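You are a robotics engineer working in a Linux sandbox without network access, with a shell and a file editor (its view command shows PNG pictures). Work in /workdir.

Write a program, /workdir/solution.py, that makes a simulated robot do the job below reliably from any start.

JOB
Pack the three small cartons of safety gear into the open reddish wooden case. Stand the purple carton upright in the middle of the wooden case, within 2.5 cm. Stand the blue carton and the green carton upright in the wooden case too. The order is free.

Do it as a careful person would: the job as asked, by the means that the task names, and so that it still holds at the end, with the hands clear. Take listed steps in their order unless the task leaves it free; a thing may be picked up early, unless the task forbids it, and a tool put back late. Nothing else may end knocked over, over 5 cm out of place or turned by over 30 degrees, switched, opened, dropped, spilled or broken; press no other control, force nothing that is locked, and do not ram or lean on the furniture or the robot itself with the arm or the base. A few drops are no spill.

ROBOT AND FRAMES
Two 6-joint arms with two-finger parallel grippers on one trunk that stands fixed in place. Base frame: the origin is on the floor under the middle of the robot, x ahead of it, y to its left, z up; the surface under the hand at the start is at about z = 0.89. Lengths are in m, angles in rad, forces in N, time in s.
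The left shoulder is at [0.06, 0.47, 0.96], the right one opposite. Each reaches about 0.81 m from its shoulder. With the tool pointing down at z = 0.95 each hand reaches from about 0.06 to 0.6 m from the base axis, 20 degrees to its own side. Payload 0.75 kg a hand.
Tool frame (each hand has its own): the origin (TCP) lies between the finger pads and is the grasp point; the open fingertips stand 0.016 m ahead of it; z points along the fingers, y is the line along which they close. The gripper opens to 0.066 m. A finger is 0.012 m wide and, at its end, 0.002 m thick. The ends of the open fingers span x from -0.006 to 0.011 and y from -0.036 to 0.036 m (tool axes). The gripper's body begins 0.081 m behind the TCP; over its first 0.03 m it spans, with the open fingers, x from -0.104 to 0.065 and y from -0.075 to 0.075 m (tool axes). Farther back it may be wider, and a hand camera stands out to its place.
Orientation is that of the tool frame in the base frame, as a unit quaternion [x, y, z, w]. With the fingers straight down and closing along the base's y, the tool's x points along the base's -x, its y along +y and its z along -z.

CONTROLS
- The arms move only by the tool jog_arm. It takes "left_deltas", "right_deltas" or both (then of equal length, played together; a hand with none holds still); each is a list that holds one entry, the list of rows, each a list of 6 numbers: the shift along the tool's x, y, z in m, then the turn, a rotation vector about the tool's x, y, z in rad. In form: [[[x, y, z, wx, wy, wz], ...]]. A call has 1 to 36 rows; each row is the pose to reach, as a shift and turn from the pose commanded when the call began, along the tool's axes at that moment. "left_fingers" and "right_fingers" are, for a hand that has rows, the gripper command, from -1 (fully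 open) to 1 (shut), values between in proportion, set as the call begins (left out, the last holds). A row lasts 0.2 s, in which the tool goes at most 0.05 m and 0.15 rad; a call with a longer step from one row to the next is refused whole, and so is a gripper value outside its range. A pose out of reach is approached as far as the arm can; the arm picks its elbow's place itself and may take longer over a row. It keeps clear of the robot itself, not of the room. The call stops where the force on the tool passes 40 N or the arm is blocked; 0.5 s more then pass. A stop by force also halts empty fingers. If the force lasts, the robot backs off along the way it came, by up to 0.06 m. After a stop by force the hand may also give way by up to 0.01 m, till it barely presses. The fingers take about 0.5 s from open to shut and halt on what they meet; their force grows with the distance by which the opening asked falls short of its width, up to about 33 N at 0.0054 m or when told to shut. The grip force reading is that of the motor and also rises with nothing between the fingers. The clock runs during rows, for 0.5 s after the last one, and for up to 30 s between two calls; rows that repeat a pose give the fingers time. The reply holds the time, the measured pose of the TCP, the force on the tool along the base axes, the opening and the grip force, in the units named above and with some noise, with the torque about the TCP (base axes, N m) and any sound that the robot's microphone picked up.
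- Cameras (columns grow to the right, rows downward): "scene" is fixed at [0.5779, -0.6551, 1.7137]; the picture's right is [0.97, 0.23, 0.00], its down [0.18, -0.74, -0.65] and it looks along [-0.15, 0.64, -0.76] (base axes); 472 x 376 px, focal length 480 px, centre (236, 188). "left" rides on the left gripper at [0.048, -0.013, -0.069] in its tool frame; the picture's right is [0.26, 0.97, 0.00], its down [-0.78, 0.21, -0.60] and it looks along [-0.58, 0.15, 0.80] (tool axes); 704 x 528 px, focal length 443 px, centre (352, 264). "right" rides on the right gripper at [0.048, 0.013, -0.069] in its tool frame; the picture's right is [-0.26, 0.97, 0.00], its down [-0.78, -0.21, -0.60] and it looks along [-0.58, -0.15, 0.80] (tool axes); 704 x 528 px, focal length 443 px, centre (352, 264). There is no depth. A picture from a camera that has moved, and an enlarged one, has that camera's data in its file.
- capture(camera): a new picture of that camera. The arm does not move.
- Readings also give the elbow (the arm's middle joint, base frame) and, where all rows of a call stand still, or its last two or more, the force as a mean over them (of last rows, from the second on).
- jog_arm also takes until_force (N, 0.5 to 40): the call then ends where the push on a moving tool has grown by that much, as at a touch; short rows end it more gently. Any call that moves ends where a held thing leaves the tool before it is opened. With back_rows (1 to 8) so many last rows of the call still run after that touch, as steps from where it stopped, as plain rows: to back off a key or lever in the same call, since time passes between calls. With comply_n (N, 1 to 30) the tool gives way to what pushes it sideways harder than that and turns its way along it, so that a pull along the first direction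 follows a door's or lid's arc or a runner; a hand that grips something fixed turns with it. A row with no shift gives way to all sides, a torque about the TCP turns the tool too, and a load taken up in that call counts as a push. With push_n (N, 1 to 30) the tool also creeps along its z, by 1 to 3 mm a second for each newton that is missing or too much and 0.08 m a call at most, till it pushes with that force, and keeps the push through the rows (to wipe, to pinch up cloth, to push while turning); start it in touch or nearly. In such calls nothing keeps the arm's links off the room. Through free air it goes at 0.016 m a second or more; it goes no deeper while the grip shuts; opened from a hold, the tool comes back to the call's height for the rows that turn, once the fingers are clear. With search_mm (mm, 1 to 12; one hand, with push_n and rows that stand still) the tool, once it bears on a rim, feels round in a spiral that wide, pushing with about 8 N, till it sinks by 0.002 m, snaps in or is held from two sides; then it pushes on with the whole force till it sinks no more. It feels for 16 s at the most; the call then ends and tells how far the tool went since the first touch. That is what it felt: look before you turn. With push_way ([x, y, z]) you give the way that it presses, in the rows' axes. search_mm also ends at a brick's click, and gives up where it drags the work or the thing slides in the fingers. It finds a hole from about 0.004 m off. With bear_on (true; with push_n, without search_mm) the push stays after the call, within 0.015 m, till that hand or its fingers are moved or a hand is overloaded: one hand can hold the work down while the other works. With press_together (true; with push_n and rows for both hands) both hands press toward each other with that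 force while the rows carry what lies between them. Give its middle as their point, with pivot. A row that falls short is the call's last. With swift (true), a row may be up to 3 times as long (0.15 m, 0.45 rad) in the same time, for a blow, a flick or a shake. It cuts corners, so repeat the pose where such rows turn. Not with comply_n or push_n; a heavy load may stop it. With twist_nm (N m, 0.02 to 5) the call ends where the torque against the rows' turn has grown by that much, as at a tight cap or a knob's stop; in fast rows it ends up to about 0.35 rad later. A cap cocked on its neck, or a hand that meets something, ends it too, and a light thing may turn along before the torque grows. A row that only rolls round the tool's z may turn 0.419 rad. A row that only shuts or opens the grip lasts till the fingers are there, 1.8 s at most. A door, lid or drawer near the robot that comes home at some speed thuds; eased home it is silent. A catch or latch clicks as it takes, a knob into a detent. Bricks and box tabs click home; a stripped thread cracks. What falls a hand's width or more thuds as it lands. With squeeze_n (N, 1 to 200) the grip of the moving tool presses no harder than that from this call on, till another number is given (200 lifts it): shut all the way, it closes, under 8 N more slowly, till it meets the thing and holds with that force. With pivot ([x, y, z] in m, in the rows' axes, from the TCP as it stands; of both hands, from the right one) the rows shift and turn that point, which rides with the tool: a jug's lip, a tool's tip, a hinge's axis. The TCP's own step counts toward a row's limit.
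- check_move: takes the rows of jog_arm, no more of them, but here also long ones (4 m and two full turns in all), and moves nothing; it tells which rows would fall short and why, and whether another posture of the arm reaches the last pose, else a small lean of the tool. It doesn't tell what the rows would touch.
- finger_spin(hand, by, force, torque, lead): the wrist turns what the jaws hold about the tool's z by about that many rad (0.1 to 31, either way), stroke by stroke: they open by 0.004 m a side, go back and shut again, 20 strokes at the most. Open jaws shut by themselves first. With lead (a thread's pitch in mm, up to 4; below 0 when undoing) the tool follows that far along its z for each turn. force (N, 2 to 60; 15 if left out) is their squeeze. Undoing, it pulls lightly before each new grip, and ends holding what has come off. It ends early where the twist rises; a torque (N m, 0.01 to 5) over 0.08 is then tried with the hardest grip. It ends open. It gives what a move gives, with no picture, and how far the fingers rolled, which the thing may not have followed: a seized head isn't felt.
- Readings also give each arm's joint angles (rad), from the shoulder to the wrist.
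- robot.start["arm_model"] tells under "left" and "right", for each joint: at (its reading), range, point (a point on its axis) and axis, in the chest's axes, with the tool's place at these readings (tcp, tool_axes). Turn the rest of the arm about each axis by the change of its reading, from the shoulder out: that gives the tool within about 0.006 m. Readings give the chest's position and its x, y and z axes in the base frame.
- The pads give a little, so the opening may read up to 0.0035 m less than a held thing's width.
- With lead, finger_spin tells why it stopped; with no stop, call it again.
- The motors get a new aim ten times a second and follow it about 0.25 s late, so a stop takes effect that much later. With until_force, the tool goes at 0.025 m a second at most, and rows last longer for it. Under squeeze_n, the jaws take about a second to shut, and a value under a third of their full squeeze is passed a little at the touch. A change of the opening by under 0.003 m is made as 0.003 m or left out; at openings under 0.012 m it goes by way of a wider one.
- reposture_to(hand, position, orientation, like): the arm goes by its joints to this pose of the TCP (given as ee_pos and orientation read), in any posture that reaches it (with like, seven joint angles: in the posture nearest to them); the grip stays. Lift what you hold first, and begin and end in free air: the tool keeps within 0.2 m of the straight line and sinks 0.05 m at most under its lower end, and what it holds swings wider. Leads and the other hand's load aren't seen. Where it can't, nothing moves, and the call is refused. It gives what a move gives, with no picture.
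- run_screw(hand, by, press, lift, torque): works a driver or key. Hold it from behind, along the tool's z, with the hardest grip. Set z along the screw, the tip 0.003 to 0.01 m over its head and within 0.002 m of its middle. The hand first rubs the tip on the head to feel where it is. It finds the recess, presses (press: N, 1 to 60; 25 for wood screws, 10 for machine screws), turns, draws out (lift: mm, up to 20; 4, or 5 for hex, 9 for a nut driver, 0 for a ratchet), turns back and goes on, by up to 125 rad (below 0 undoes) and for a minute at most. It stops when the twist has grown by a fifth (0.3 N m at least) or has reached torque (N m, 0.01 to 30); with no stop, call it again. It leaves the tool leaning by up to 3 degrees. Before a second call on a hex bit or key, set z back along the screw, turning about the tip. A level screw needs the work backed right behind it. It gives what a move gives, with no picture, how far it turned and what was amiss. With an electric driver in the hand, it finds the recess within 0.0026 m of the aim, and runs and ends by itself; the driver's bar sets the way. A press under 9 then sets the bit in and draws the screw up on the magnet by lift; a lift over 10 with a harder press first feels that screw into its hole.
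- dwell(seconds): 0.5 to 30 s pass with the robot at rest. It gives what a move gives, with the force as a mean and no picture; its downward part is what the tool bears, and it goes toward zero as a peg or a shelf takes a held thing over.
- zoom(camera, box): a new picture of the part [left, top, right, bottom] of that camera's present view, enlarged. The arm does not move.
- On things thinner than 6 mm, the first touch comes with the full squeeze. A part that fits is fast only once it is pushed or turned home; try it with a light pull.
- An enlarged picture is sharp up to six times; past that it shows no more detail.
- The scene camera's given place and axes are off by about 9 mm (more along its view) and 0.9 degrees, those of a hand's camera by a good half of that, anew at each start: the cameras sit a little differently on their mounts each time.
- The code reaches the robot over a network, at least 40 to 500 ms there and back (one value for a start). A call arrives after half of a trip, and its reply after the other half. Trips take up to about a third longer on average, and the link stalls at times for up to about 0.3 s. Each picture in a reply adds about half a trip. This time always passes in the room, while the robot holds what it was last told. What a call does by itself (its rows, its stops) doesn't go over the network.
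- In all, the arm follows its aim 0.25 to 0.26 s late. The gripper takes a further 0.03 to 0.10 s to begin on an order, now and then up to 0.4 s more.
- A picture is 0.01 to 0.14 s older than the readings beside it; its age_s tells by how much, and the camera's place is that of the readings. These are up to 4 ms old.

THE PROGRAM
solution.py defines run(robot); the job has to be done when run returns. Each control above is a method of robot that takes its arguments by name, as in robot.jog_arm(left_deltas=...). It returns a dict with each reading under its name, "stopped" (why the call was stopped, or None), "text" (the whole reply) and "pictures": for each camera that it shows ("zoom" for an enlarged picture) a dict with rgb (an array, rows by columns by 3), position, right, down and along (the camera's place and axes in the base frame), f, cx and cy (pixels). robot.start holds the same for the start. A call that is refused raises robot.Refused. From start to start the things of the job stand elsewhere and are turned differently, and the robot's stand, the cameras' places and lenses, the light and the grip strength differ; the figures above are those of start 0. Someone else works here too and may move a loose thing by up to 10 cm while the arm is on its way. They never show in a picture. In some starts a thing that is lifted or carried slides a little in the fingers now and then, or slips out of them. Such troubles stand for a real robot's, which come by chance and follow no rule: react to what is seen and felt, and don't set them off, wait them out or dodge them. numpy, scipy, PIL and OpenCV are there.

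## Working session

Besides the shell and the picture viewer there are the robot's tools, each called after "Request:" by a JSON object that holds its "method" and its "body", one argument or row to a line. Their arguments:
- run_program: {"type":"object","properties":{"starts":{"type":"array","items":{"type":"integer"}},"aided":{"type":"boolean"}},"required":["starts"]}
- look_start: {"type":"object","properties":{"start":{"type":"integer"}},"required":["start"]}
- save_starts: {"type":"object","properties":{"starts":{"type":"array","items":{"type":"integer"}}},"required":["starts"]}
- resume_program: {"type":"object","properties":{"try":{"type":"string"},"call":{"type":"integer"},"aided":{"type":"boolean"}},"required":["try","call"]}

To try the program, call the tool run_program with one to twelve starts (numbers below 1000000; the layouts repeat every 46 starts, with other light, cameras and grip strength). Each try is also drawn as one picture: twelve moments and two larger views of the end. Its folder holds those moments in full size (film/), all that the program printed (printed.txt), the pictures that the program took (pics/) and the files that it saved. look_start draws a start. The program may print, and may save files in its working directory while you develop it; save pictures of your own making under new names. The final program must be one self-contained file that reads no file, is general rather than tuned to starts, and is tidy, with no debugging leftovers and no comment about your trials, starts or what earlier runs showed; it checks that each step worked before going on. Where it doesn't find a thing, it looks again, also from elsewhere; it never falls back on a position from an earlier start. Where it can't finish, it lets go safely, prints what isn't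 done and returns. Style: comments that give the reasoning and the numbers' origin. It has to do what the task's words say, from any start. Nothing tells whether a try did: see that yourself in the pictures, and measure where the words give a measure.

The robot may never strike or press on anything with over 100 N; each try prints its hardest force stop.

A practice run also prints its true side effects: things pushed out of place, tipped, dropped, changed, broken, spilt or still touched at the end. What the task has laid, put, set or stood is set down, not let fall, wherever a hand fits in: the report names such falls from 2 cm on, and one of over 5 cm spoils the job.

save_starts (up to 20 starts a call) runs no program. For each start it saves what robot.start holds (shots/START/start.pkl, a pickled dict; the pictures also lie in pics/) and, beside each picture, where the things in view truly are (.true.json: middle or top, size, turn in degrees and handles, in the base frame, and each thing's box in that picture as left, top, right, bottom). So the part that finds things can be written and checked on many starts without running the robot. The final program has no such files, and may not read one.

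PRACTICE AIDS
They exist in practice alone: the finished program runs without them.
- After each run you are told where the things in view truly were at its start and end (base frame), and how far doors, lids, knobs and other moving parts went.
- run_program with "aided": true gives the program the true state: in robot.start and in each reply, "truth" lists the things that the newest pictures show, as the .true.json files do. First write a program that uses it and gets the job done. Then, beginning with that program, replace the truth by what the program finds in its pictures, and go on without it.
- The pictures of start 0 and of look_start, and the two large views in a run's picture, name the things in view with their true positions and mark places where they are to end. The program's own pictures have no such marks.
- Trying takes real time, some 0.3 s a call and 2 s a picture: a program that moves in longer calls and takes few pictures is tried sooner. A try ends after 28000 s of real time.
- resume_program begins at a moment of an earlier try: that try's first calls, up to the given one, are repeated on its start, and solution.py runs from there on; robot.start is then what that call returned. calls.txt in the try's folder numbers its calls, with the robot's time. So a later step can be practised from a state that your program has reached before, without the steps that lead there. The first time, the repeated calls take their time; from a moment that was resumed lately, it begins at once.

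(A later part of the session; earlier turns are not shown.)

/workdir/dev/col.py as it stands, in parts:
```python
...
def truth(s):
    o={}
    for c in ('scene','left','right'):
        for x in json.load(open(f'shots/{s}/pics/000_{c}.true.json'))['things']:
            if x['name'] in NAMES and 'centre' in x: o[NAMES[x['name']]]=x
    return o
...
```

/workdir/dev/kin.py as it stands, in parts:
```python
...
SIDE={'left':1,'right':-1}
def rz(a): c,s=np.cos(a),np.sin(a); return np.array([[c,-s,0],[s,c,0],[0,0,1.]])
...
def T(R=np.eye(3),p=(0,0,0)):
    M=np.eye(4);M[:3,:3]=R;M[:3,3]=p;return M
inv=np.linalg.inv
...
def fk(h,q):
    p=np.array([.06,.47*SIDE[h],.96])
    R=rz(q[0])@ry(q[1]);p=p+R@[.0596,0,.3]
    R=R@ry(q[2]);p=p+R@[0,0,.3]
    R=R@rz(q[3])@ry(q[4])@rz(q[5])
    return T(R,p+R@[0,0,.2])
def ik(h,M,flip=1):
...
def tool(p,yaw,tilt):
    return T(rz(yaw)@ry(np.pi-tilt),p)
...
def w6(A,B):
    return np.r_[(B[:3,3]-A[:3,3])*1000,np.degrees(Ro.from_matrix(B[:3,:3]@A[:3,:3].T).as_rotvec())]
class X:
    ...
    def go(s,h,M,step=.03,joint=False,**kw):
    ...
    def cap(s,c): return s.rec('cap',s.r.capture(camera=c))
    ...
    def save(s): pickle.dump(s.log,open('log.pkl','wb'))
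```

View /workdir/dev/a.png

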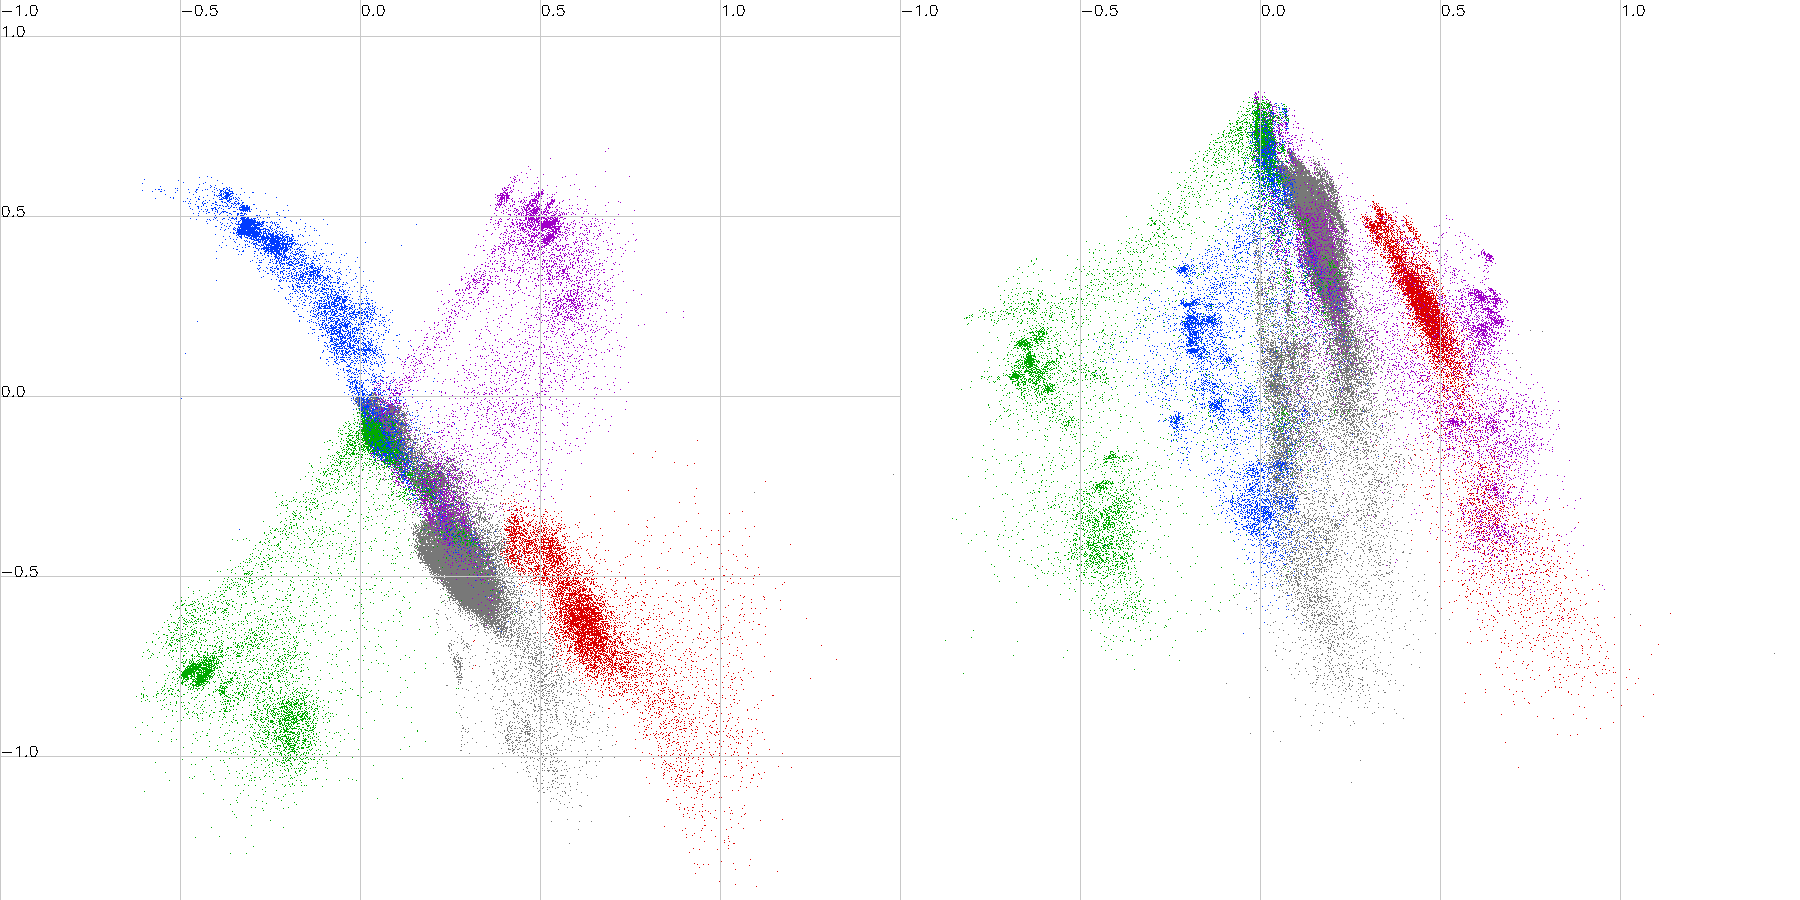

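```bash
cd /workdir; cat > dev/vis0.py <<'E'
import numpy as np, cv2, itertools
from scipy.spatial.transform import Rotation as Ro
from kin import *
def tint(rgb,name):
    L=np.log(rgb+6.0);u=L[...,0]-L[...,1];v=L[...,2]-L[...,1];red=u+.25*v
    if name=='green': return -red-.15
    if name=='purple': return np.minimum(np.minimum(u+v-.38,v+.15),u-.2)
    if name=='blue': return np.minimum(v-u-.07,np.minimum(.5-u-v,.15-u))
    if name=='case': return np.minimum(red-.35+.075*(L.mean(-1)-3.9),-v-.15)
SIZE={'case':np.array([.2,.28,.07])}
for n in ('blue','green','purple'): SIZE[n]=np.array([.075,.04,.1])
BEV={'case':.003,'blue':.001,'green':.001,'purple':.001}
# 12 edges
EA,EB,N1,N2=[],[],[],[]
for k in range(3):
    for a in (-1,1):
        for b in (-1,1):
            n1=np.eye(3)[(k+1)%3]*a;n2=np.eye(3)[(k+2)%3]*b;d=np.cross(n1,n2)
            EA.append((n1+n2-d)/2);EB.append((n1+n2+d)/2);N1.append(n1);N2.append(n2)
EA,EB,N1,N2=map(np.array,(EA,EB,N1,N2))
def exps(v):
    v=np.atleast_2d(v);M=np.tile(np.eye(4),(len(v),1,1));M[:,:3,:3]=Ro.from_rotvec(v[:,3:]).as_matrix();M[:,:3,3]=v[:,:3];return M
def ex(v): return exps(v)[0]
class View:
    def __init__(s,p):
        s.rgb=p['rgb'].astype(np.float32);s.f=p['f'];s.c=np.array([p['cx'],p['cy']])-.5
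        s.H,s.W=s.rgb.shape[:2];s.soft=cv2.GaussianBlur(s.rgb,(0,0),1.0)
        s.pose=T(Ro.from_matrix(np.c_[p['right'],p['down'],p['along']]).as_matrix(),p['position'])
        s.hidden=np.zeros((s.H,s.W),bool);s._m={}
    def px(s,P): return P[...,:2]/np.maximum(P[...,2:],.005)*s.f+s.c
    def mask(s,n):
        if n not in s._m:
            m=cv2.morphologyEx(((tint(s.soft,n)>0)&~s.hidden).astype(np.uint8),cv2.MORPH_OPEN,np.ones((2,2) if s.W<500 else (4,4)))
            if n!='case':
                cs,_=cv2.findContours(cv2.morphologyEx(m,cv2.MORPH_CLOSE,np.ones((5,5))),cv2.RETR_EXTERNAL,cv2.CHAIN_APPROX_SIMPLE)
                for c in cs: cv2.fillConvexPoly(m,cv2.convexHull(c),1)
            s._m[n]=m>0
        return s._m[n]
    def weight(s,n):
        w=np.full((s.H,s.W),-.7,np.float32)
        w[s.soft.max(2)<45]=-.15
        for o in SIZE:
            if o!=n: w[s.mask(o)]=-.1 if o!='case' else -.4
        w[s.hidden]=0;w[s.mask(n)]=1
        return np.pad(np.cumsum(w,1),((1,1),(1,0)))
def cover(view,S,size,M,K=10):
    R,p=M[:,:3,:3],M[:,:3,3];eye=-np.einsum('nij,ni->nj',R,p)
    sign=(eye@N1.T>np.abs(N1)@size/2).astype(np.float32)-(eye@N2.T>np.abs(N2)@size/2)
    A=np.einsum('nij,ej->nei',R,EA*size)+p[:,None];B=np.einsum('nij,ej->nei',R,EB*size)+p[:,None]
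    a,b=view.px(A),view.px(B)
    y0,y1=np.clip(a[...,1],-.5,view.H-.5),np.clip(b[...,1],-.5,view.H-.5)
    y=y0[...,None]+(y1-y0)[...,None]*((np.arange(K)+.5)/K)
    dy=b[...,1]-a[...,1];sl=(b[...,0]-a[...,0])/np.where(np.abs(dy)<1e-6,1,dy)
    x=a[...,:1]+(y-a[...,1:])*sl[...,None]
    v=S[np.clip(y+1.5,1,view.H).astype(int),np.clip(x+1,0,view.W).astype(int)].mean(-1)
    return -(v*(y1-y0)*sign).sum(1)
def outline(view,name,M,gap=6):
    size,r=SIZE[name],BEV[name];core=size-2*r;eye=inv(M)[:3,3];P=[];D=[];Nn=[];E=[]
    for e in range(12):
        a,b=EA[e]*core,EB[e]*core
        if (eye@N1[e]>np.abs(N1[e])@size/2)==(eye@N2[e]>np.abs(N2[e])@size/2): continue
        m=np.cross(b-a,a-eye);m/=np.linalg.norm(m);m*=np.sign(m@(N1[e]+N2[e]))
        t=np.linspace(.04,.96,120)[:,None];Q=a+(b-a)*t+r*m;C=Q@M[:3,:3].T+M[:3,3];u=view.px(C)
        ok=(C[:,2]>.015)&(u>4).all(1)&(u<[view.W-5,view.H-5]).all(1)
        if ok.sum()<2: continue
        Q,u=Q[ok],u[ok];_,i=np.unique((np.linalg.norm(u-u[0],axis=1)/gap).astype(int),return_index=True)
        n=(M[:3,:3]@m)[:2];P.append(Q[i]);Nn.append(np.tile(n/np.linalg.norm(n),(len(i),1)));E+= [e]*len(i)
    if not P: return np.zeros((0,3)),np.zeros((0,2)),np.zeros(0,int)
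    return np.vstack(P),np.vstack(Nn),np.array(E)
def steps(view,name,u,n,reach):
    t=np.arange(-reach-4,reach+5,dtype=np.float32);tan=n[:,::-1]*[1,-1]
    c=0
    for k in (-2,-1,0,1,2):
        g=(u[:,None]+n[:,None]*t[None,:,None]+tan[:,None]*k).astype(np.float32)
        c=c+cv2.remap(view.rgb,g[...,0],g[...,1],cv2.INTER_LINEAR,borderMode=cv2.BORDER_REPLICATE)/5
    s=tint(c,name) if name!='finger' else 0
    L=len(t);sl=lambda a,k:a[:,4+k:L-4+k]
    q=np.sqrt(c+6);G=np.pad(np.linalg.norm(q[:,2:]-q[:,:-2],axis=2),((0,0),(1,1)))
    si=np.maximum(np.maximum(sl(s,-2),sl(s,-1)),sl(s,-3));so=np.minimum((sl(s,2)+sl(s,3))/2,(sl(s,3)+sl(s,4))/2)
    ok=(si>-.02)&(so<.02)&(si-so>.08)&(sl(G,0)>=sl(G,1))&(sl(G,0)>=sl(G,-1))
    val=ok*np.minimum(si-so,.4)*np.sqrt(sl(G,0))*np.exp(-.5*(t[4:-4]/reach)**2)
    k=val.argmax(1);i=np.arange(len(u));g0,g1,g2=sl(G,-1)[i,k],sl(G,0)[i,k],sl(G,1)[i,k]
    off=t[4:-4][k]+.5*(g2-g0)/np.maximum(2*g1-g0-g2,1e-3)
    e=u+n*off[:,None];good=val[i,k]>.03
    for z in (-3,3):
        w=np.clip(e+n*z,0,[view.W-1,view.H-1]).astype(int);good&=~view.hidden[w[:,1],w[:,0]]
    return e,good
def draw(view,items):
    im=np.clip(view.rgb*1.2,0,255).astype(np.uint8).copy();im[view.hidden]//=2
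    for name,M in items:
        P,n,E=outline(view,name,M,3)
        for u in view.px(P@M[:3,:3].T+M[:3,3]): cv2.circle(im,tuple(int(x) for x in np.round(u)),1 if view.W>500 else 0,(0,255,255),-1)
    return im
def fitcam(view,objs,C0,sd,rng=np.random.default_rng(0),coarse=True):
    """true camera pose from known objects"""
    v=np.zeros(6);S={n:view.weight(n) for n in objs}
    if coarse:
      cov=np.diag(sd**2)
      for it in range(12):
        V=rng.multivariate_normal(v,cov,500);Ci=inv(C0@exps(V))
        sc=0
        for n,O in objs.items():
            if (inv(C0)@O)[2,3]>.04: sc=sc+cover(view,S[n],SIZE[n],Ci@O)/np.sqrt(view.mask(n).sum()+400)
        sc=sc-.3*((V/sd)**2).sum(1)
        top=V[np.argsort(-sc)[:50]];d=top-v;v=top.mean(0);cov=d.T@d/len(d)
    for reach in (10,8,5,4,3,3):
        Ps,Ns,Es=[],[],[]
        for n,O in objs.items():
            M=inv(C0@ex(v))@O;P,nn,E=outline(view,n,M)
            if len(P)==0: continue
            e,g=steps(view,n,view.px(P@M[:3,:3].T+M[:3,3]),nn,reach)
            Ps.append(P[g]@O[:3,:3].T+O[:3,3]);Ns.append(nn[g]);Es.append(e[g])
        if not Ps: return None
        P,N,E=np.vstack(Ps),np.vstack(Ns),np.vstack(Es)
        if len(P)<8: return None
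        def res(v):
            Ci=inv(C0@ex(v));return ((view.px(P@Ci[:3,:3].T+Ci[:3,3])-E)*N).sum(1)
        for _ in range(3):
            r=res(v);J=np.array([(res(v+d*1e-5)-r)/1e-5 for d in np.eye(6)]).T
            w=1/(1+(r/(reach/4))**2)**2/4
            Hh=J.T@(J*w[:,None])+np.diag(1/sd**2);v=v-np.linalg.solve(Hh,J.T@(w*r)+v/sd**2)
    return v,np.sqrt(np.diag(inv(Hh))),len(r),np.median(np.abs(r)),(np.abs(r)<1).mean()
def objT(x): return T(rz(np.radians(x['yaw'])),x['centre'])
E
cat > dev/t1.py <<'E'
import sys;sys.path.insert(0,'dev')
from vis0 import *
from col import truth
from PIL import Image
ims=[]
for s in range(0,16):
    d=pickle.load(open(f'shots/{s}/start.pkl','rb'));objs={n:objT(x) for n,x in truth(s).items()}
    for c in ('scene','left','right'):
        V=View(d['pictures'][c]);t0=time.time()
        o=fitcam(V,objs,V.pose,np.array([.01]*3+[.016 if c=='scene' else .05]*3))
        if o is None: print(s,c,'none');continue
        C=V.pose@ex(o[0]);print(s,c,w6(V.pose,C).round(1),'sd',(o[1][:3]*1000).round(1),np.degrees(o[1][3:]).round(2),o[2:],round(time.time()-t0,2))
        if s<5: ims.append(cv2.resize(draw(V,[(n,inv(C)@O) for n,O in objs.items()]),(600,450)))
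Image.fromarray(np.vstack([np.hstack(ims[i:i+3]) for i in range(0,9,3)])).save('dev/a.png')
E
python3 dev/t1.py
```

```text
0 scene [ 2.6 -0.8  0.7  0.1 -0.8 -0.4] sd [6.5 7.5 3.2] [0.46 0.39 0.28] (139, np.float64(0.4288810593448466), np.float64(0.7122302158273381)) 0.23
0 left [ 3.5  7.9  4.2 -0.3  2.4  0.5] sd [1.5 1.1 1.2] [0.21 0.32 0.3 ] (90, np.float64(0.07203422769689047), np.float64(0.9777777777777777)) 0.27
0 right [-2.5  2.4  1.7  3.   2.1 -2.8] sd [1.1 0.7 0.5] [0.14 0.25 0.19] (165, np.float64(0.22843643658695462), np.float64(0.8727272727272727)) 0.27
1 scene [-7.1  3.3 -3.7  0.8  0.7  0.2] sd [7.7 7.9 4.2] [0.37 0.35 0.31] (113, np.float64(0.20298774516939636), np.float64(0.8938053097345132)) 0.21
1 left [  2.9  -5.  -12.2   2.8  -3.2   0.5] sd [0.7 0.5 0.4] [0.1  0.15 0.14] (223, np.float64(0.16944544025978656), np.float64(0.9820627802690582)) 0.26
1 right [-5.6  6.4 -0.6  0.6 -1.8  0.6] sd [1.2 0.8 0.4] [0.13 0.19 0.08] (159, np.float64(0.19192059709958378), np.float64(0.9308176100628931)) 0.25
2 scene [-4.  -3.1 -5.1 -0.1  0.7 -0. ] sd [5.8 6.4 3.2] [0.4  0.35 0.28] (151, np.float64(0.22124241842847678), np.float64(0.8874172185430463)) 0.21
2 left [4.  3.5 7.9 1.3 1.6 4.7] sd [0.9 0.5 0.5] [0.09 0.17 0.15] (176, np.float64(0.08731728243660641), np.float64(0.9829545454545454)) 0.27
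2 right [ 0.1 -1.2 -9.7  1.3 -2.6  0.1] sd [1.4 1.5 0.7] [0.25 0.22 0.09] (218, np.float64(0.29410470161555125), np.float64(0.7935779816513762)) 0.27
3 scene [-5.2 -4.   8.8  0.4  0.2  0.4] sd [6.8 7.6 4.3] [0.47 0.4  0.32] (110, np.float64(0.24511642706807057), np.float64(0.7090909090909091)) 0.22
3 left [6.5 9.2 4.5 3.2 2.3 1.2] sd [0.6 0.5 0.4] [0.09 0.11 0.12] (232, np.float64(0.17092241810261805), np.float64(0.9439655172413793)) 0.26
3 right [-1.1  3.3 -3.3 -0.1  0.1 -1.5] sd [0.8 1.3 0.5] [0.31 0.19 0.11] (156, np.float64(0.10747184980494584), np.float64(0.9615384615384616)) 0.27
4 scene [0.5 1.7 7.6 0.8 0.  0.4] sd [4.9 5.3 2.6] [0.31 0.27 0.35] (114, np.float64(0.2079833542993999), np.float64(0.868421052631579)) 0.21
4 left [-3.7 -0.8  8.4 -0.4 -0.3 -1.5] sd [0.9 0.6 0.5] [0.16 0.18 0.11] (142, np.float64(0.08567460619721831), np.float64(0.9647887323943662)) 0.25
4 right [ 2.  -3.3 -3.8  1.3  0.5 -0.9] sd [0.5 0.5 0.4] [0.11 0.12 0.11] (233, np.float64(0.28035877021647926), np.float64(0.7811158798283262)) 0.24
5 scene [12.  -2.7  1.7 -0.2 -1.3  0.3] sd [5.  5.1 2.2] [0.35 0.32 0.32] (144, np.float64(0.2820124201858226), np.float64(0.8125)) 0.19
5 left [-6.4  6.6  7.8 -3.4  4.6 -2. ] sd [0.4 0.5 0.4] [0.1  0.1  0.09] (204, np.float64(0.15506278779416782), np.float64(0.9901960784313726)) 0.25
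5 right [-6.4  6.3  7.2  2.5 -0.8 -2.5] sd [1.  0.7 0.5] [0.11 0.18 0.14] (186, np.float64(0.15286433340080818), np.float64(0.9193548387096774)) 0.24
6 scene [-7.2  4.5  5.3  0.6  0.3  0.1] sd [5.2 5.9 3.3] [0.37 0.3  0.25] (115, np.float64(0.2019216022054173), np.float64(0.9478260869565217)) 0.22
6 left [ 4.   6.1 -2.8  0.4  2.1  0.5] sd [1.1 0.5 0.4] [0.15 0.24 0.19] (118, np.float64(0.09125220062406728), np.float64(0.9830508474576272)) 0.26
6 right [ 3.2 -4.8 -2.3 -0.7  1.5  0.9] sd [0.7 0.6 0.4] [0.16 0.18 0.17] (221, np.float64(0.24368970415429517), np.float64(0.918552036199095)) 0.26
7 scene [-0.6  1.6  3.5  0.3 -0.3  0.1] sd [7.1 6.9 3. ] [0.43 0.41 0.21] (138, np.float64(0.5616263387505607), np.float64(0.8115942028985508)) 0.22
7 left [-9.   3.4  1.8 -1.4  0.3 -6.2] sd [0.7 0.5 0.5] [0.14 0.17 0.13] (217, np.float64(0.09651810510431484), np.float64(0.9170506912442397)) 0.27
7 right [ 5.  -1.7  0.9  2.   2.7  1. ] sd [0.6 0.5 0.6] [0.16 0.14 0.11] (167, np.float64(0.1464776941891378), np.float64(0.9520958083832335)) 0.27
8 scene [-0.1 -0.8  0.1 -0.2  0.1 -0.1] sd [8.2 8.8 9. ] [0.42 0.39 0.62] (49, np.float64(0.35302517710069076), np.float64(0.9591836734693877)) 0.16
8 left [-0.7 -4.5 -7.3 -0.8 -0.2  1.5] sd [2.3 3.1 0.6] [0.53 0.38 0.14] (109, np.float64(0.09221849683842294), np.float64(0.9908256880733946)) 0.19
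8 right none
9 scene [ 3.4  4.5  1.   0.4 -0.3  0.7] sd [7.3 8.2 7.8] [0.45 0.43 0.56] (56, np.float64(0.15346146784453613), np.float64(0.9107142857142857)) 0.15
9 left [-2.7 -1.3  3.8 -1.5  0.8  3.2] sd [2.8 3.8 1.5] [0.7  0.5  0.51] (74, np.float64(0.05875798823124599), np.float64(1.0)) 0.19
9 right [ 1.7  2.4 -6.   1.   1.6 -3.4] sd [2.3 2.2 0.8] [0.41 0.42 0.26] (113, np.float64(0.20114361213799004), np.float64(0.8938053097345132)) 0.19
10 scene [-4.5 -1.1  4.5  0.3  0.1  0.5] sd [7.2 7.6 3.8] [0.45 0.4  0.21] (103, np.float64(0.33525046520469287), np.float64(0.7378640776699029)) 0.21
10 left [ 6.4  1.1 -3.2  0.5  2.3  1.8] sd [0.7 0.4 0.4] [0.1  0.17 0.14] (154, np.float64(0.11407193591709616), np.float64(0.9285714285714286)) 0.25
10 right [-2.2 -4.7  3.4  0.1 -0.5  1.4] sd [0.9 0.5 0.6] [0.12 0.19 0.13] (168, np.float64(0.13161482225953902), np.float64(0.9464285714285714)) 0.25
11 scene [ 4.3 -0.1 -2.7  0.3 -0.4 -0.3] sd [7.8 8.5 5.9] [0.37 0.34 0.34] (91, np.float64(0.2268312785153007), np.float64(0.8241758241758241)) 0.2
11 left [-1.5  4.2  3.1 -1.2  1.9  3.3] sd [1.1 1.2 0.6] [0.18 0.16 0.17] (165, np.float64(0.16171403192784287), np.float64(0.8666666666666667)) 0.25
11 right [ 3.4 -3.4 -4.1  0.2  0.3  1.9] sd [1.2 1.5 2. ] [0.27 0.21 0.18] (134, np.float64(0.1541852394745727), np.float64(0.8805970149253731)) 0.24
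12 scene [ 5.6 -5.8 -1.3 -0.5 -0.7  0.1] sd [5.9 5.4 2.2] [0.36 0.38 0.3 ] (147, np.float64(0.1375108277203104), np.float64(0.8503401360544217)) 0.2
12 left [-4.   0.8  8.8  2.1 -0.2 -1.2] sd [1.3 2.4 0.8] [0.44 0.22 0.13] (94, np.float64(0.11054965245437204), np.float64(0.9680851063829787)) 0.24
12 right [ 2.1  6.5 -4.2 -2.8 -5.4  2.8] sd [0.9 0.8 0.6] [0.12 0.14 0.13] (247, np.float64(0.22615005649271308), np.float64(0.8987854251012146)) 0.25
13 scene [ 8.8  2.2  5.9  0.2 -0.6 -0.1] sd [6.7 7.  3.3] [0.43 0.41 0.31] (124, np.float64(0.16503328843021015), np.float64(0.8870967741935484)) 0.21
13 left [-12.6 -18.6   0.6  -0.7  -4.5   5.2] sd [0.8 0.6 0.4] [0.11 0.14 0.19] (221, np.float64(0.20995281638996027), np.float64(0.8914027149321267)) 0.26
13 right [ 1.1 -1.  -3.6 -1.4 -1.2  2.2] sd [5.8 8.5 6.6] [1.09 0.95 0.94] (37, np.float64(0.08384932905127356), np.float64(1.0)) 0.25
14 scene [  3.2 -13.2   9.   -0.3  -0.2  -0.1] sd [6.4 6.2 3.2] [0.36 0.36 0.27] (135, np.float64(0.36378547525011096), np.float64(0.8518518518518519)) 0.21
14 left [-2.4 -3.  -1.  -1.   1.2  3.4] sd [1.  0.8 0.7] [0.15 0.17 0.11] (204, np.float64(0.1564844949997819), np.float64(0.8823529411764706)) 0.27
14 right [-0.6  8.3 -8.4  1.4 -2.1  1.3] sd [1.7 3.6 1.2] [0.61 0.31 0.2 ] (112, np.float64(0.1323494390938999), np.float64(0.9642857142857143)) 0.25
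15 scene [ 7.5 -5.6  3.8  0.1 -0.3 -0.3] sd [7.  7.9 5.8] [0.44 0.37 0.45] (88, np.float64(0.28856493756383683), np.float64(0.875)) 0.21
15 left [ 1.1  0.9 -1.  -3.1 -0.   1.2] sd [1.8 1.1 0.8] [0.21 0.27 0.19] (124, np.float64(0.19147750034503258), np.float64(0.9032258064516129)) 0.26
15 right none
```

View /workdir/dev/a.png

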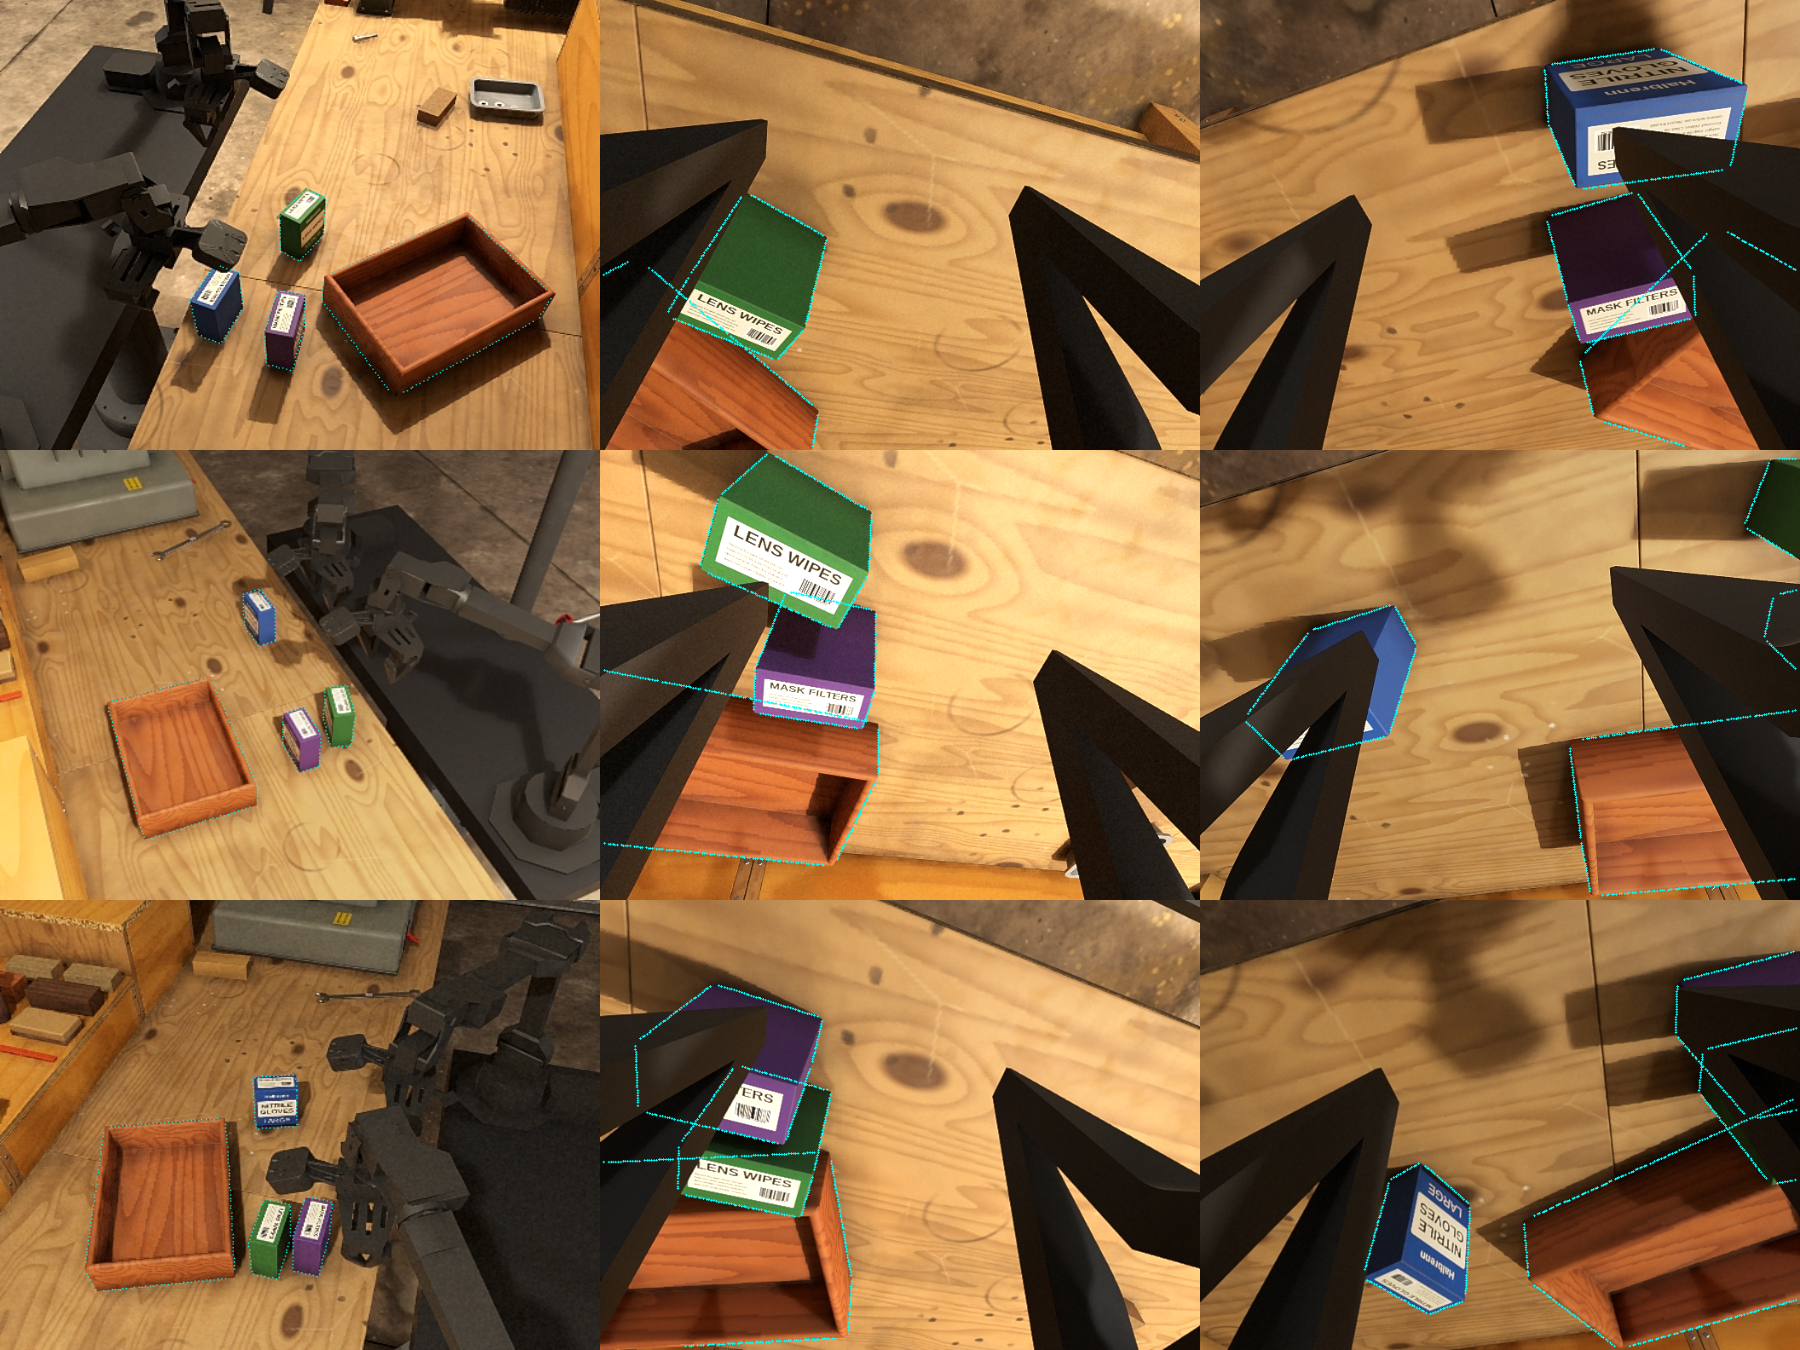

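```bash
cd /workdir; cat dev/kin.py > solution.py; cat >> solution.py <<'E'
MOUNT={'right':T(np.array([[-.26,.97,0],[-.78,-.21,-.6],[-.58,-.15,.8]]).T,[.048,.013,-.069]),'left':T(np.array([[.26,.97,0],[-.78,.21,-.6],[-.58,.15,.8]]).T,[.048,-.013,-.069])}
def run(robot):
    x=X(robot);rng=np.random.default_rng(1)
    pts=[np.array(t['centre']) for t in robot.start['truth'] if 'centre' in t and 'box' in t['name']]
    print(pts)
    try:
        for h in SIDE: x.go(h,tool([.3,.45*SIDE[h],1.14],0,0),joint=True)
        for h in SIDE:
            Ms=[]
            while len(Ms)<14:
                M=tool([rng.uniform(.25,.6),rng.uniform(-.3,.3),rng.uniform(1.07,1.15)],-SIDE[h]*rng.uniform(-.6,2.0),rng.uniform(-.3,.9))
                q=ik(h,M)
                if q is None or q[2]<.5 or not .4<q[4]<1.8 or abs(q[3])>1.4 or abs(q[5])>2.4: continue
                C=inv(M@MOUNT[h]);n=0
                for p in pts:
                    v=C[:3,:3]@p+C[:3,3];n+=v[2]>.1 and abs(v[0]/v[2])<.55 and -.5<v[1]/v[2]<.1
                if n>=2: Ms.append(M)
            for k,M in enumerate(Ms):
                x.go(h,M,joint=True,step=.04);x.cap(h)
                if k%3==0:
                    q=ik(h,M)+rng.choice([-1,1],6)*.06
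                    q[1]-=.02
                    x.go(h,fk(h,q),joint=True);x.go(h,M,joint=True);x.cap(h)
            x.go(h,tool([.36,.4*SIDE[h],1.08],0,0),joint=True,step=.04)
            for f in (-1,-.6,-.2,.3):
                x.go(h,x.cmd[h],**{h+'_fingers':f});x.cap(h)
            x.go(h,tool([.3,.45*SIDE[h],1.14],0,0),joint=True,**{h+'_fingers':-1})
    finally: x.save()
E
python3 -c "
import pickle;l=pickle.load(open('runs/005_start0/log.pkl','rb'));print(l[0][1]['truth'])"
```

```text
[{'name': 'box of mask filters', 'centre': [0.468, -0.217, 0.94], 'size': [0.075, 0.04, 0.1], 'yaw': 90.0, 'tilt': 0, 'foot_top_z': [0.89, 0.99]}, {'name': 'cherry box', 'top': [0.673, -0.096, 0.9], 'size': [0.18, 0.26], 'yaw': 133.0}, {'name': 'box of nitrile gloves', 'centre': [0.359, -0.194, 0.94], 'size': [0.075, 0.04, 0.1], 'yaw': -100.0, 'tilt': 0, 'foot_top_z': [0.89, 0.99]}, {'name': 'box of lens wipes', 'centre': [0.445, -0.003, 0.94], 'size': [0.075, 0.04, 0.1], 'yaw': 68.0, 'tilt': 0, 'foot_top_z': [0.89, 0.99]}, {'name': 'cherry box', 'centre': [0.673, -0.096, 0.925], 'size': [0.2, 0.28, 0.07], 'yaw': 133.0, 'tilt': 0, 'foot_top_z': [0.89, 0.96]}]
```

Request:
{"method": "run_program", "body": {
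  "starts": [0,3,22],
  "aided": true
}}

```text
start 0: the program crashed; ended at 32 s after 26 calls; force stops 0; side effects: none; picture: runs/006_start0/film.png
truly, at the start (base frame, m): box of mask filters middle [0.468, -0.217, 0.94], turned 90.0 degrees; cherry box top [0.673, -0.096, 0.9], turned 133.0 degrees; box of nitrile gloves middle [0.359, -0.194, 0.94], turned -100.0 degrees; box of lens wipes middle [0.445, -0.003, 0.94], turned 68.0 degrees; cherry box middle [0.673, -0.096, 0.925], turned 133.0 degrees
truly, at the end (base frame, m): box of mask filters middle [0.468, -0.217, 0.94], turned 90.0 degrees; cherry box top [0.673, -0.096, 0.9], turned 133.0 degrees; box of nitrile gloves middle [0.359, -0.194, 0.94], turned -100.0 degrees; box of lens wipes middle [0.445, -0.003, 0.94], turned 68.0 degrees; sanding blank middle [0.64, 0.432, 0.905], turned 70.0 degrees; wrench middle [0.439, -0.73, 0.893], turned 20.0 degrees
0.5 stop None read-cmd [-0.7  6.7  6.6 -0.4 -0.4  0.1] F [0.7, 1.1, 5.5] open 0.066 0.1 dq [ 0.6 -1.3  0.2 -0.   0.6  0.3] []
left t 11.8 stop None read-cmd [-1.6  2.6  9.4 -1.1 -1.2 -0.2] F [-0.9, -1.3, 4.2] open 0.066 0.1 dq [ 0.1 -1.3  0.1 -0.1 -0.2  0.6] []
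left t 12.9 stop None read-cmd [ 0.6  1.3 -9.5  1.   1.4  0.1] F [3.5, -0.6, -5.8] open 0.066 0.1 dq [ 0.5  0.6  0.7 -0.4  0.5  0.2] []
left t 14.7 stop None read-cmd [-3.4  4.2  1.6 -0.5  0.   0.1] F [-11.3, 12.9, -10.4] open 0.066 0.0 dq [ 0.1 -1.4  1.8 -0.4 -0.7  0.3] []
left t 17.4 stop None read-cmd [ 3.5 -1.8 -3.6 -0.6  0.8 -0.3] F [13.1, -5.7, 4.6] open 0.066 0.1 dq [ 0.5  1.  -0.2 -1.  -0.1  0.6] []
left t 19.6 stop None read-cmd [-0.5  5.4  1.6  0.1  0.4  0.6] F [-21.6, 9.4, -8.4] open 0.066 0.1 dq [ 0.5 -0.7  0.8 -0.1  0.2 -0. ] []
left t 21.0 stop None read-cmd [-1.4  1.   2.3 -0.6  0.7 -0.2] F [-6.5, 2.1, -0.2] open 0.066 0.0 dq [ 0.3  0.1 -0.2 -0.8  0.7  0.1] []
left t 22.2 stop None read-cmd [  5.5   2.8 -16.3   0.    1.6   0.7] F [26.5, -10.4, 6.7] open 0.066 0.2 dq [ 0.6  1.3  0.8 -0.5 -0.6  0.4] []
left t 25.0 stop None read-cmd [  2.1  -1.2 -10.7   0.8   1.2  -0.1] F [12.4, -17.0, 7.8] open 0.066 0.0 dq [ 0.3  1.3 -0.1 -0.6  0.1  0.5] []
left t 27.3 stop None read-cmd [  3.1   1.9 -15.7   0.1   2.    0.4] F [6.4, -2.0, -2.7] open 0.066 0.0 dq [ 0.5  1.2  1.2 -0.3 -0.3  0.1] []
left t 29.1 stop None read-cmd [ 2.1  1.2 -3.5 -0.2  1.1 -0.2] F [11.1, -5.8, 5.4] open 0.066 0.0 dq [ 0.9  0.8 -0.3 -1.6  0.7  1.5] []
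left t 30.4 stop None read-cmd [ 1.2  1.7  9.  -1.5 -0.8  0.4] F [0.4, 0.5, 4.1] open 0.066 0.1 dq [ 0.7 -1.  -0.2 -0.9 -0.2  0.5] []
left t 31.6 stop None read-cmd [ -2.4   2.  -10.6   0.8   1.4  -0.6] F [1.0, -1.3, -5.1] open 0.066 0.1 dq [ 0.5  0.5  1.  -0.8  0.3  1.2] []
Traceback (most recent call last):
  File "solution.py", line 80, in run
    x.go(h,M,joint=True,step=.04);x.cap(h)
    ~~~~^^^^^^^^^^^^^^^^^^^^^^^^^
  File "solution.py", line 52, in go
    r=s.r.jog_arm(**{h+'_deltas':[rows]},**kw);s.cmd[h]=M
Refused: row 8 steps farther than a row can; nothing moved

start 3: the program crashed; ended at 50 s after 35 calls; force stops 0; side effects: none; picture: runs/006_start3/film.png
truly, at the start (base frame, m): box of mask filters middle [0.376, 0.022, 0.94], turned 90.0 degrees; cherry box top [0.582, 0.157, 0.9], turned 108.0 degrees; box of nitrile gloves middle [0.335, -0.126, 0.94], turned -43.0 degrees; box of lens wipes middle [0.326, 0.164, 0.94], turned 86.0 degrees; cherry box middle [0.582, 0.157, 0.925], turned 108.0 degrees
truly, at the end (base frame, m): box of mask filters middle [0.376, 0.022, 0.94], turned 90.0 degrees; cherry box top [0.582, 0.157, 0.9], turned 108.0 degrees; box of nitrile gloves middle [0.335, -0.126, 0.94], turned -43.0 degrees; box of lens wipes middle [0.326, 0.164, 0.94], turned 86.0 degrees; wrench middle [0.439, -0.68, 0.893], turned 20.0 degrees; cherry box middle [0.582, 0.157, 0.925], turned 108.0 degrees
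]
left t 20.9 stop None read-cmd [ 2.4 -0.2 -1.6 -0.3  0.9 -0. ] F [11.0, -4.8, 7.5] open 0.066 0.0 dq [ 0.7  0.7 -0.2 -0.7  0.2  0.6] []
left t 22.7 stop None read-cmd [ 0.7  1.4  8.3 -1.1 -1.5  0.2] F [0.5, 0.5, 3.7] open 0.066 0.2 dq [ 0.3 -1.2 -0.5  0.  -0.1  0.2] []
left t 24.0 stop None read-cmd [-2.4  0.7 -4.9  0.4  1.8 -0.3] F [1.1, -2.0, -6.2] open 0.066 0.3 dq [ 0.3  0.5  0.5 -0.7  0.8  0.3] []
left t 28.4 stop None read-cmd [ 1.1  1.5  1.  -0.5 -0.2 -0.2] F [-10.8, 15.8, -9.4] open 0.066 0.1 dq [ 0.3 -0.5  0.7 -0.1 -0.6  0.6] []
left t 30.9 stop None read-cmd [-0.  -2.3 -9.6  1.   0.8  0.5] F [9.2, -18.6, 8.1] open 0.066 0.0 dq [ 0.   1.2 -0.2 -0.2  0.3 -0.5] []
left t 33.8 stop None read-cmd [ 0.  -1.6 -5.7  0.4  1.2 -0. ] F [12.1, -7.4, 5.8] open 0.066 0.1 dq [-0.1  0.9 -0.2 -0.1  0.4 -0.2] []
left t 35.5 stop None read-cmd [-2.8 -0.3  6.5 -0.7 -0.7 -0.1] F [-0.7, -0.5, 6.6] open 0.066 0.2 dq [-0.1 -1.   0.1 -0.3  0.   0. ] []
left t 36.9 stop None read-cmd [  2.7   1.8 -11.6   0.5   1.3   0.2] F [3.6, -0.8, -8.8] open 0.066 0.0 dq [ 0.6  1.2  0.6 -0.7 -0.2  0.7] []
left t 39.4 stop None read-cmd [-0.9  1.6  4.  -0.5 -0.2 -0.1] F [-11.5, 15.9, -10.2] open 0.066 0.1 dq [ 0.1 -0.6  0.3 -0.3 -0.2  0.3] []
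left t 42.8 stop None read-cmd [ 0.5 -1.6 -4.   0.6  0.6  0.3] F [8.2, -10.2, 5.8] open 0.066 0.1 dq [-0.3  0.7 -0.1  0.3  0.1 -0.5] []
left t 46.1 stop None read-cmd [-0.9  3.7  2.1 -0.4  0.  -0.2] F [-3.9, 12.5, -7.9] open 0.066 0.0 dq [ 0.3 -0.9  0.6 -0.5 -0.3  0.6] []
left t 48.1 stop None read-cmd [  1.2  -2.2 -11.4   1.7   0.7   0.6] F [1.5, -3.3, -5.4] open 0.066 0.1 dq [-0.   1.3  0.4  0.2  0.3 -0.6] []
left t 49.6 stop None read-cmd [-2.  -0.5  8.4 -1.1 -1.  -0.5] F [-0.9, 0.4, 4.1] open 0.066 0.0 dq [-0.6 -0.9 -0.2  0.5 -0.1 -0.2] []
Traceback (most recent call last):
  File "solution.py", line 80, in run
    x.go(h,M,joint=True,step=.04);x.cap(h)
    ~~~~^^^^^^^^^^^^^^^^^^^^^^^^^
  File "solution.py", line 52, in go
    r=s.r.jog_arm(**{h+'_deltas':[rows]},**kw);s.cmd[h]=M
Refused: row 11 steps farther than a row can; nothing moved

start 22: the program crashed; ended at 46 s after 39 calls; force stops 0; side effects: none; picture: runs/006_start22/film.png
truly, at the start (base frame, m): box of mask filters middle [0.294, -0.063, 0.94], turned 90.0 degrees; cherry box top [0.577, -0.04, 0.9], turned 5.0 degrees; box of nitrile gloves middle [0.378, -0.109, 0.94], turned -136.0 degrees; box of lens wipes middle [0.414, 0.18, 0.94], turned 76.0 degrees; cherry box middle [0.577, -0.04, 0.925], turned 5.0 degrees
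truly, at the end (base frame, m): box of mask filters middle [0.294, -0.063, 0.94], turned 90.0 degrees; cherry box top [0.577, -0.04, 0.9], turned 5.0 degrees; box of nitrile gloves middle [0.378, -0.109, 0.94], turned -136.0 degrees; box of lens wipes middle [0.414, 0.18, 0.94], turned 76.0 degrees; wrench middle [0.389, -0.73, 0.893], turned 20.0 degrees; cherry box middle [0.577, -0.04, 0.925], turned 5.0 degrees
 t 21.6 stop None read-cmd [ -2.   -1.7 -14.7   2.    1.1   0.1] F [-2.2, 0.2, -7.0] open 0.066 0.1 dq [-0.3  1.6  0.3 -0.1  0.6 -0.2] []
left t 22.8 stop None read-cmd [-2.2 -0.  -0.7  0.  -0.1  0.3] F [-11.1, 14.3, -12.6] open 0.066 0.1 dq [-0.3 -0.3  0.7  0.  -0.3 -0.5] []
left t 26.2 stop None read-cmd [  6.4  -0.1 -11.3   0.1   1.6   0.3] F [21.7, -4.0, 7.3] open 0.066 0.0 dq [ 0.2  1.8 -0.4 -0.2  0.  -0.1] []
left t 29.2 stop None read-cmd [  1.   -0.4 -15.    1.8   1.3  -0.3] F [-0.4, 1.8, -8.5] open 0.066 0.1 dq [ 0.3  1.4  0.4 -0.5  0.5  0.6] []
left t 30.5 stop None read-cmd [ 3.9 -4.  -6.9  0.5  0.2  0.6] F [8.4, -18.2, 8.8] open 0.066 0.0 dq [ 0.2  1.4 -0.5  0.1 -0.1 -0.3] []
left t 31.8 stop None read-cmd [-4.4  3.1  1.4  0.3  0.2 -0.5] F [-9.2, 16.5, -10.3] open 0.066 0.0 dq [-0.3 -0.8  0.8 -0.1  0.3  0.4] []
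left t 33.2 stop None read-cmd [0.1 4.7 2.6 0.2 0.2 0.6] F [-7.9, 21.4, -9.3] open 0.066 0.1 dq [ 0.2 -0.7  0.6  0.1  0.4 -0.3] []
left t 36.0 stop None read-cmd [  4.7  -1.4 -12.    0.3   1.5   0.1] F [20.9, -7.0, 2.7] open 0.066 0.1 dq [-0.   1.9 -0.5 -0.1  0.  -0.1] []
left t 38.1 stop None read-cmd [ 3.2 -0.7 -1.5 -0.1  0.6 -0.4] F [10.0, -7.2, 7.1] open 0.066 0.0 dq [ 0.7  0.9 -0.5 -0.8  0.4  1.1] []
left t 39.3 stop None read-cmd [ 1.  -0.1 -7.3  0.8  1.  -0. ] F [-0.4, -1.2, -9.0] open 0.066 0.0 dq [0.1 0.7 0.5 0.  0.  0.1] []
left t 40.5 stop None read-cmd [-1.1  2.5  8.3 -0.8 -0.7  0. ] F [2.0, -0.2, 6.7] open 0.066 0.0 dq [ 0.3 -1.  -0.4 -0.2  0.4  0.3] []
left t 42.7 stop None read-cmd [-0.3  3.3  2.8 -0.2 -0.1  0.1] F [-11.7, 24.2, -16.9] open 0.066 0.0 dq [ 0.1 -0.9  1.2  0.1 -0.3  0.1] []
left t 46.1 stop None read-cmd [ 0.5 -2.2 -3.3  0.6  0.5 -0.3] F [6.7, -14.2, 7.4] open 0.066 0.1 dq [ 0.1  0.8 -0.4 -0.4  0.1  0.6] []
Traceback (most recent call last):
  File "solution.py", line 80, in run
    x.go(h,M,joint=True,step=.04);x.cap(h)
    ~~~~^^^^^^^^^^^^^^^^^^^^^^^^^
  File "solution.py", line 52, in go
    r=s.r.jog_arm(**{h+'_deltas':[rows]},**kw);s.cmd[h]=M
Refused: row 11 steps farther than a row can; nothing moved
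```

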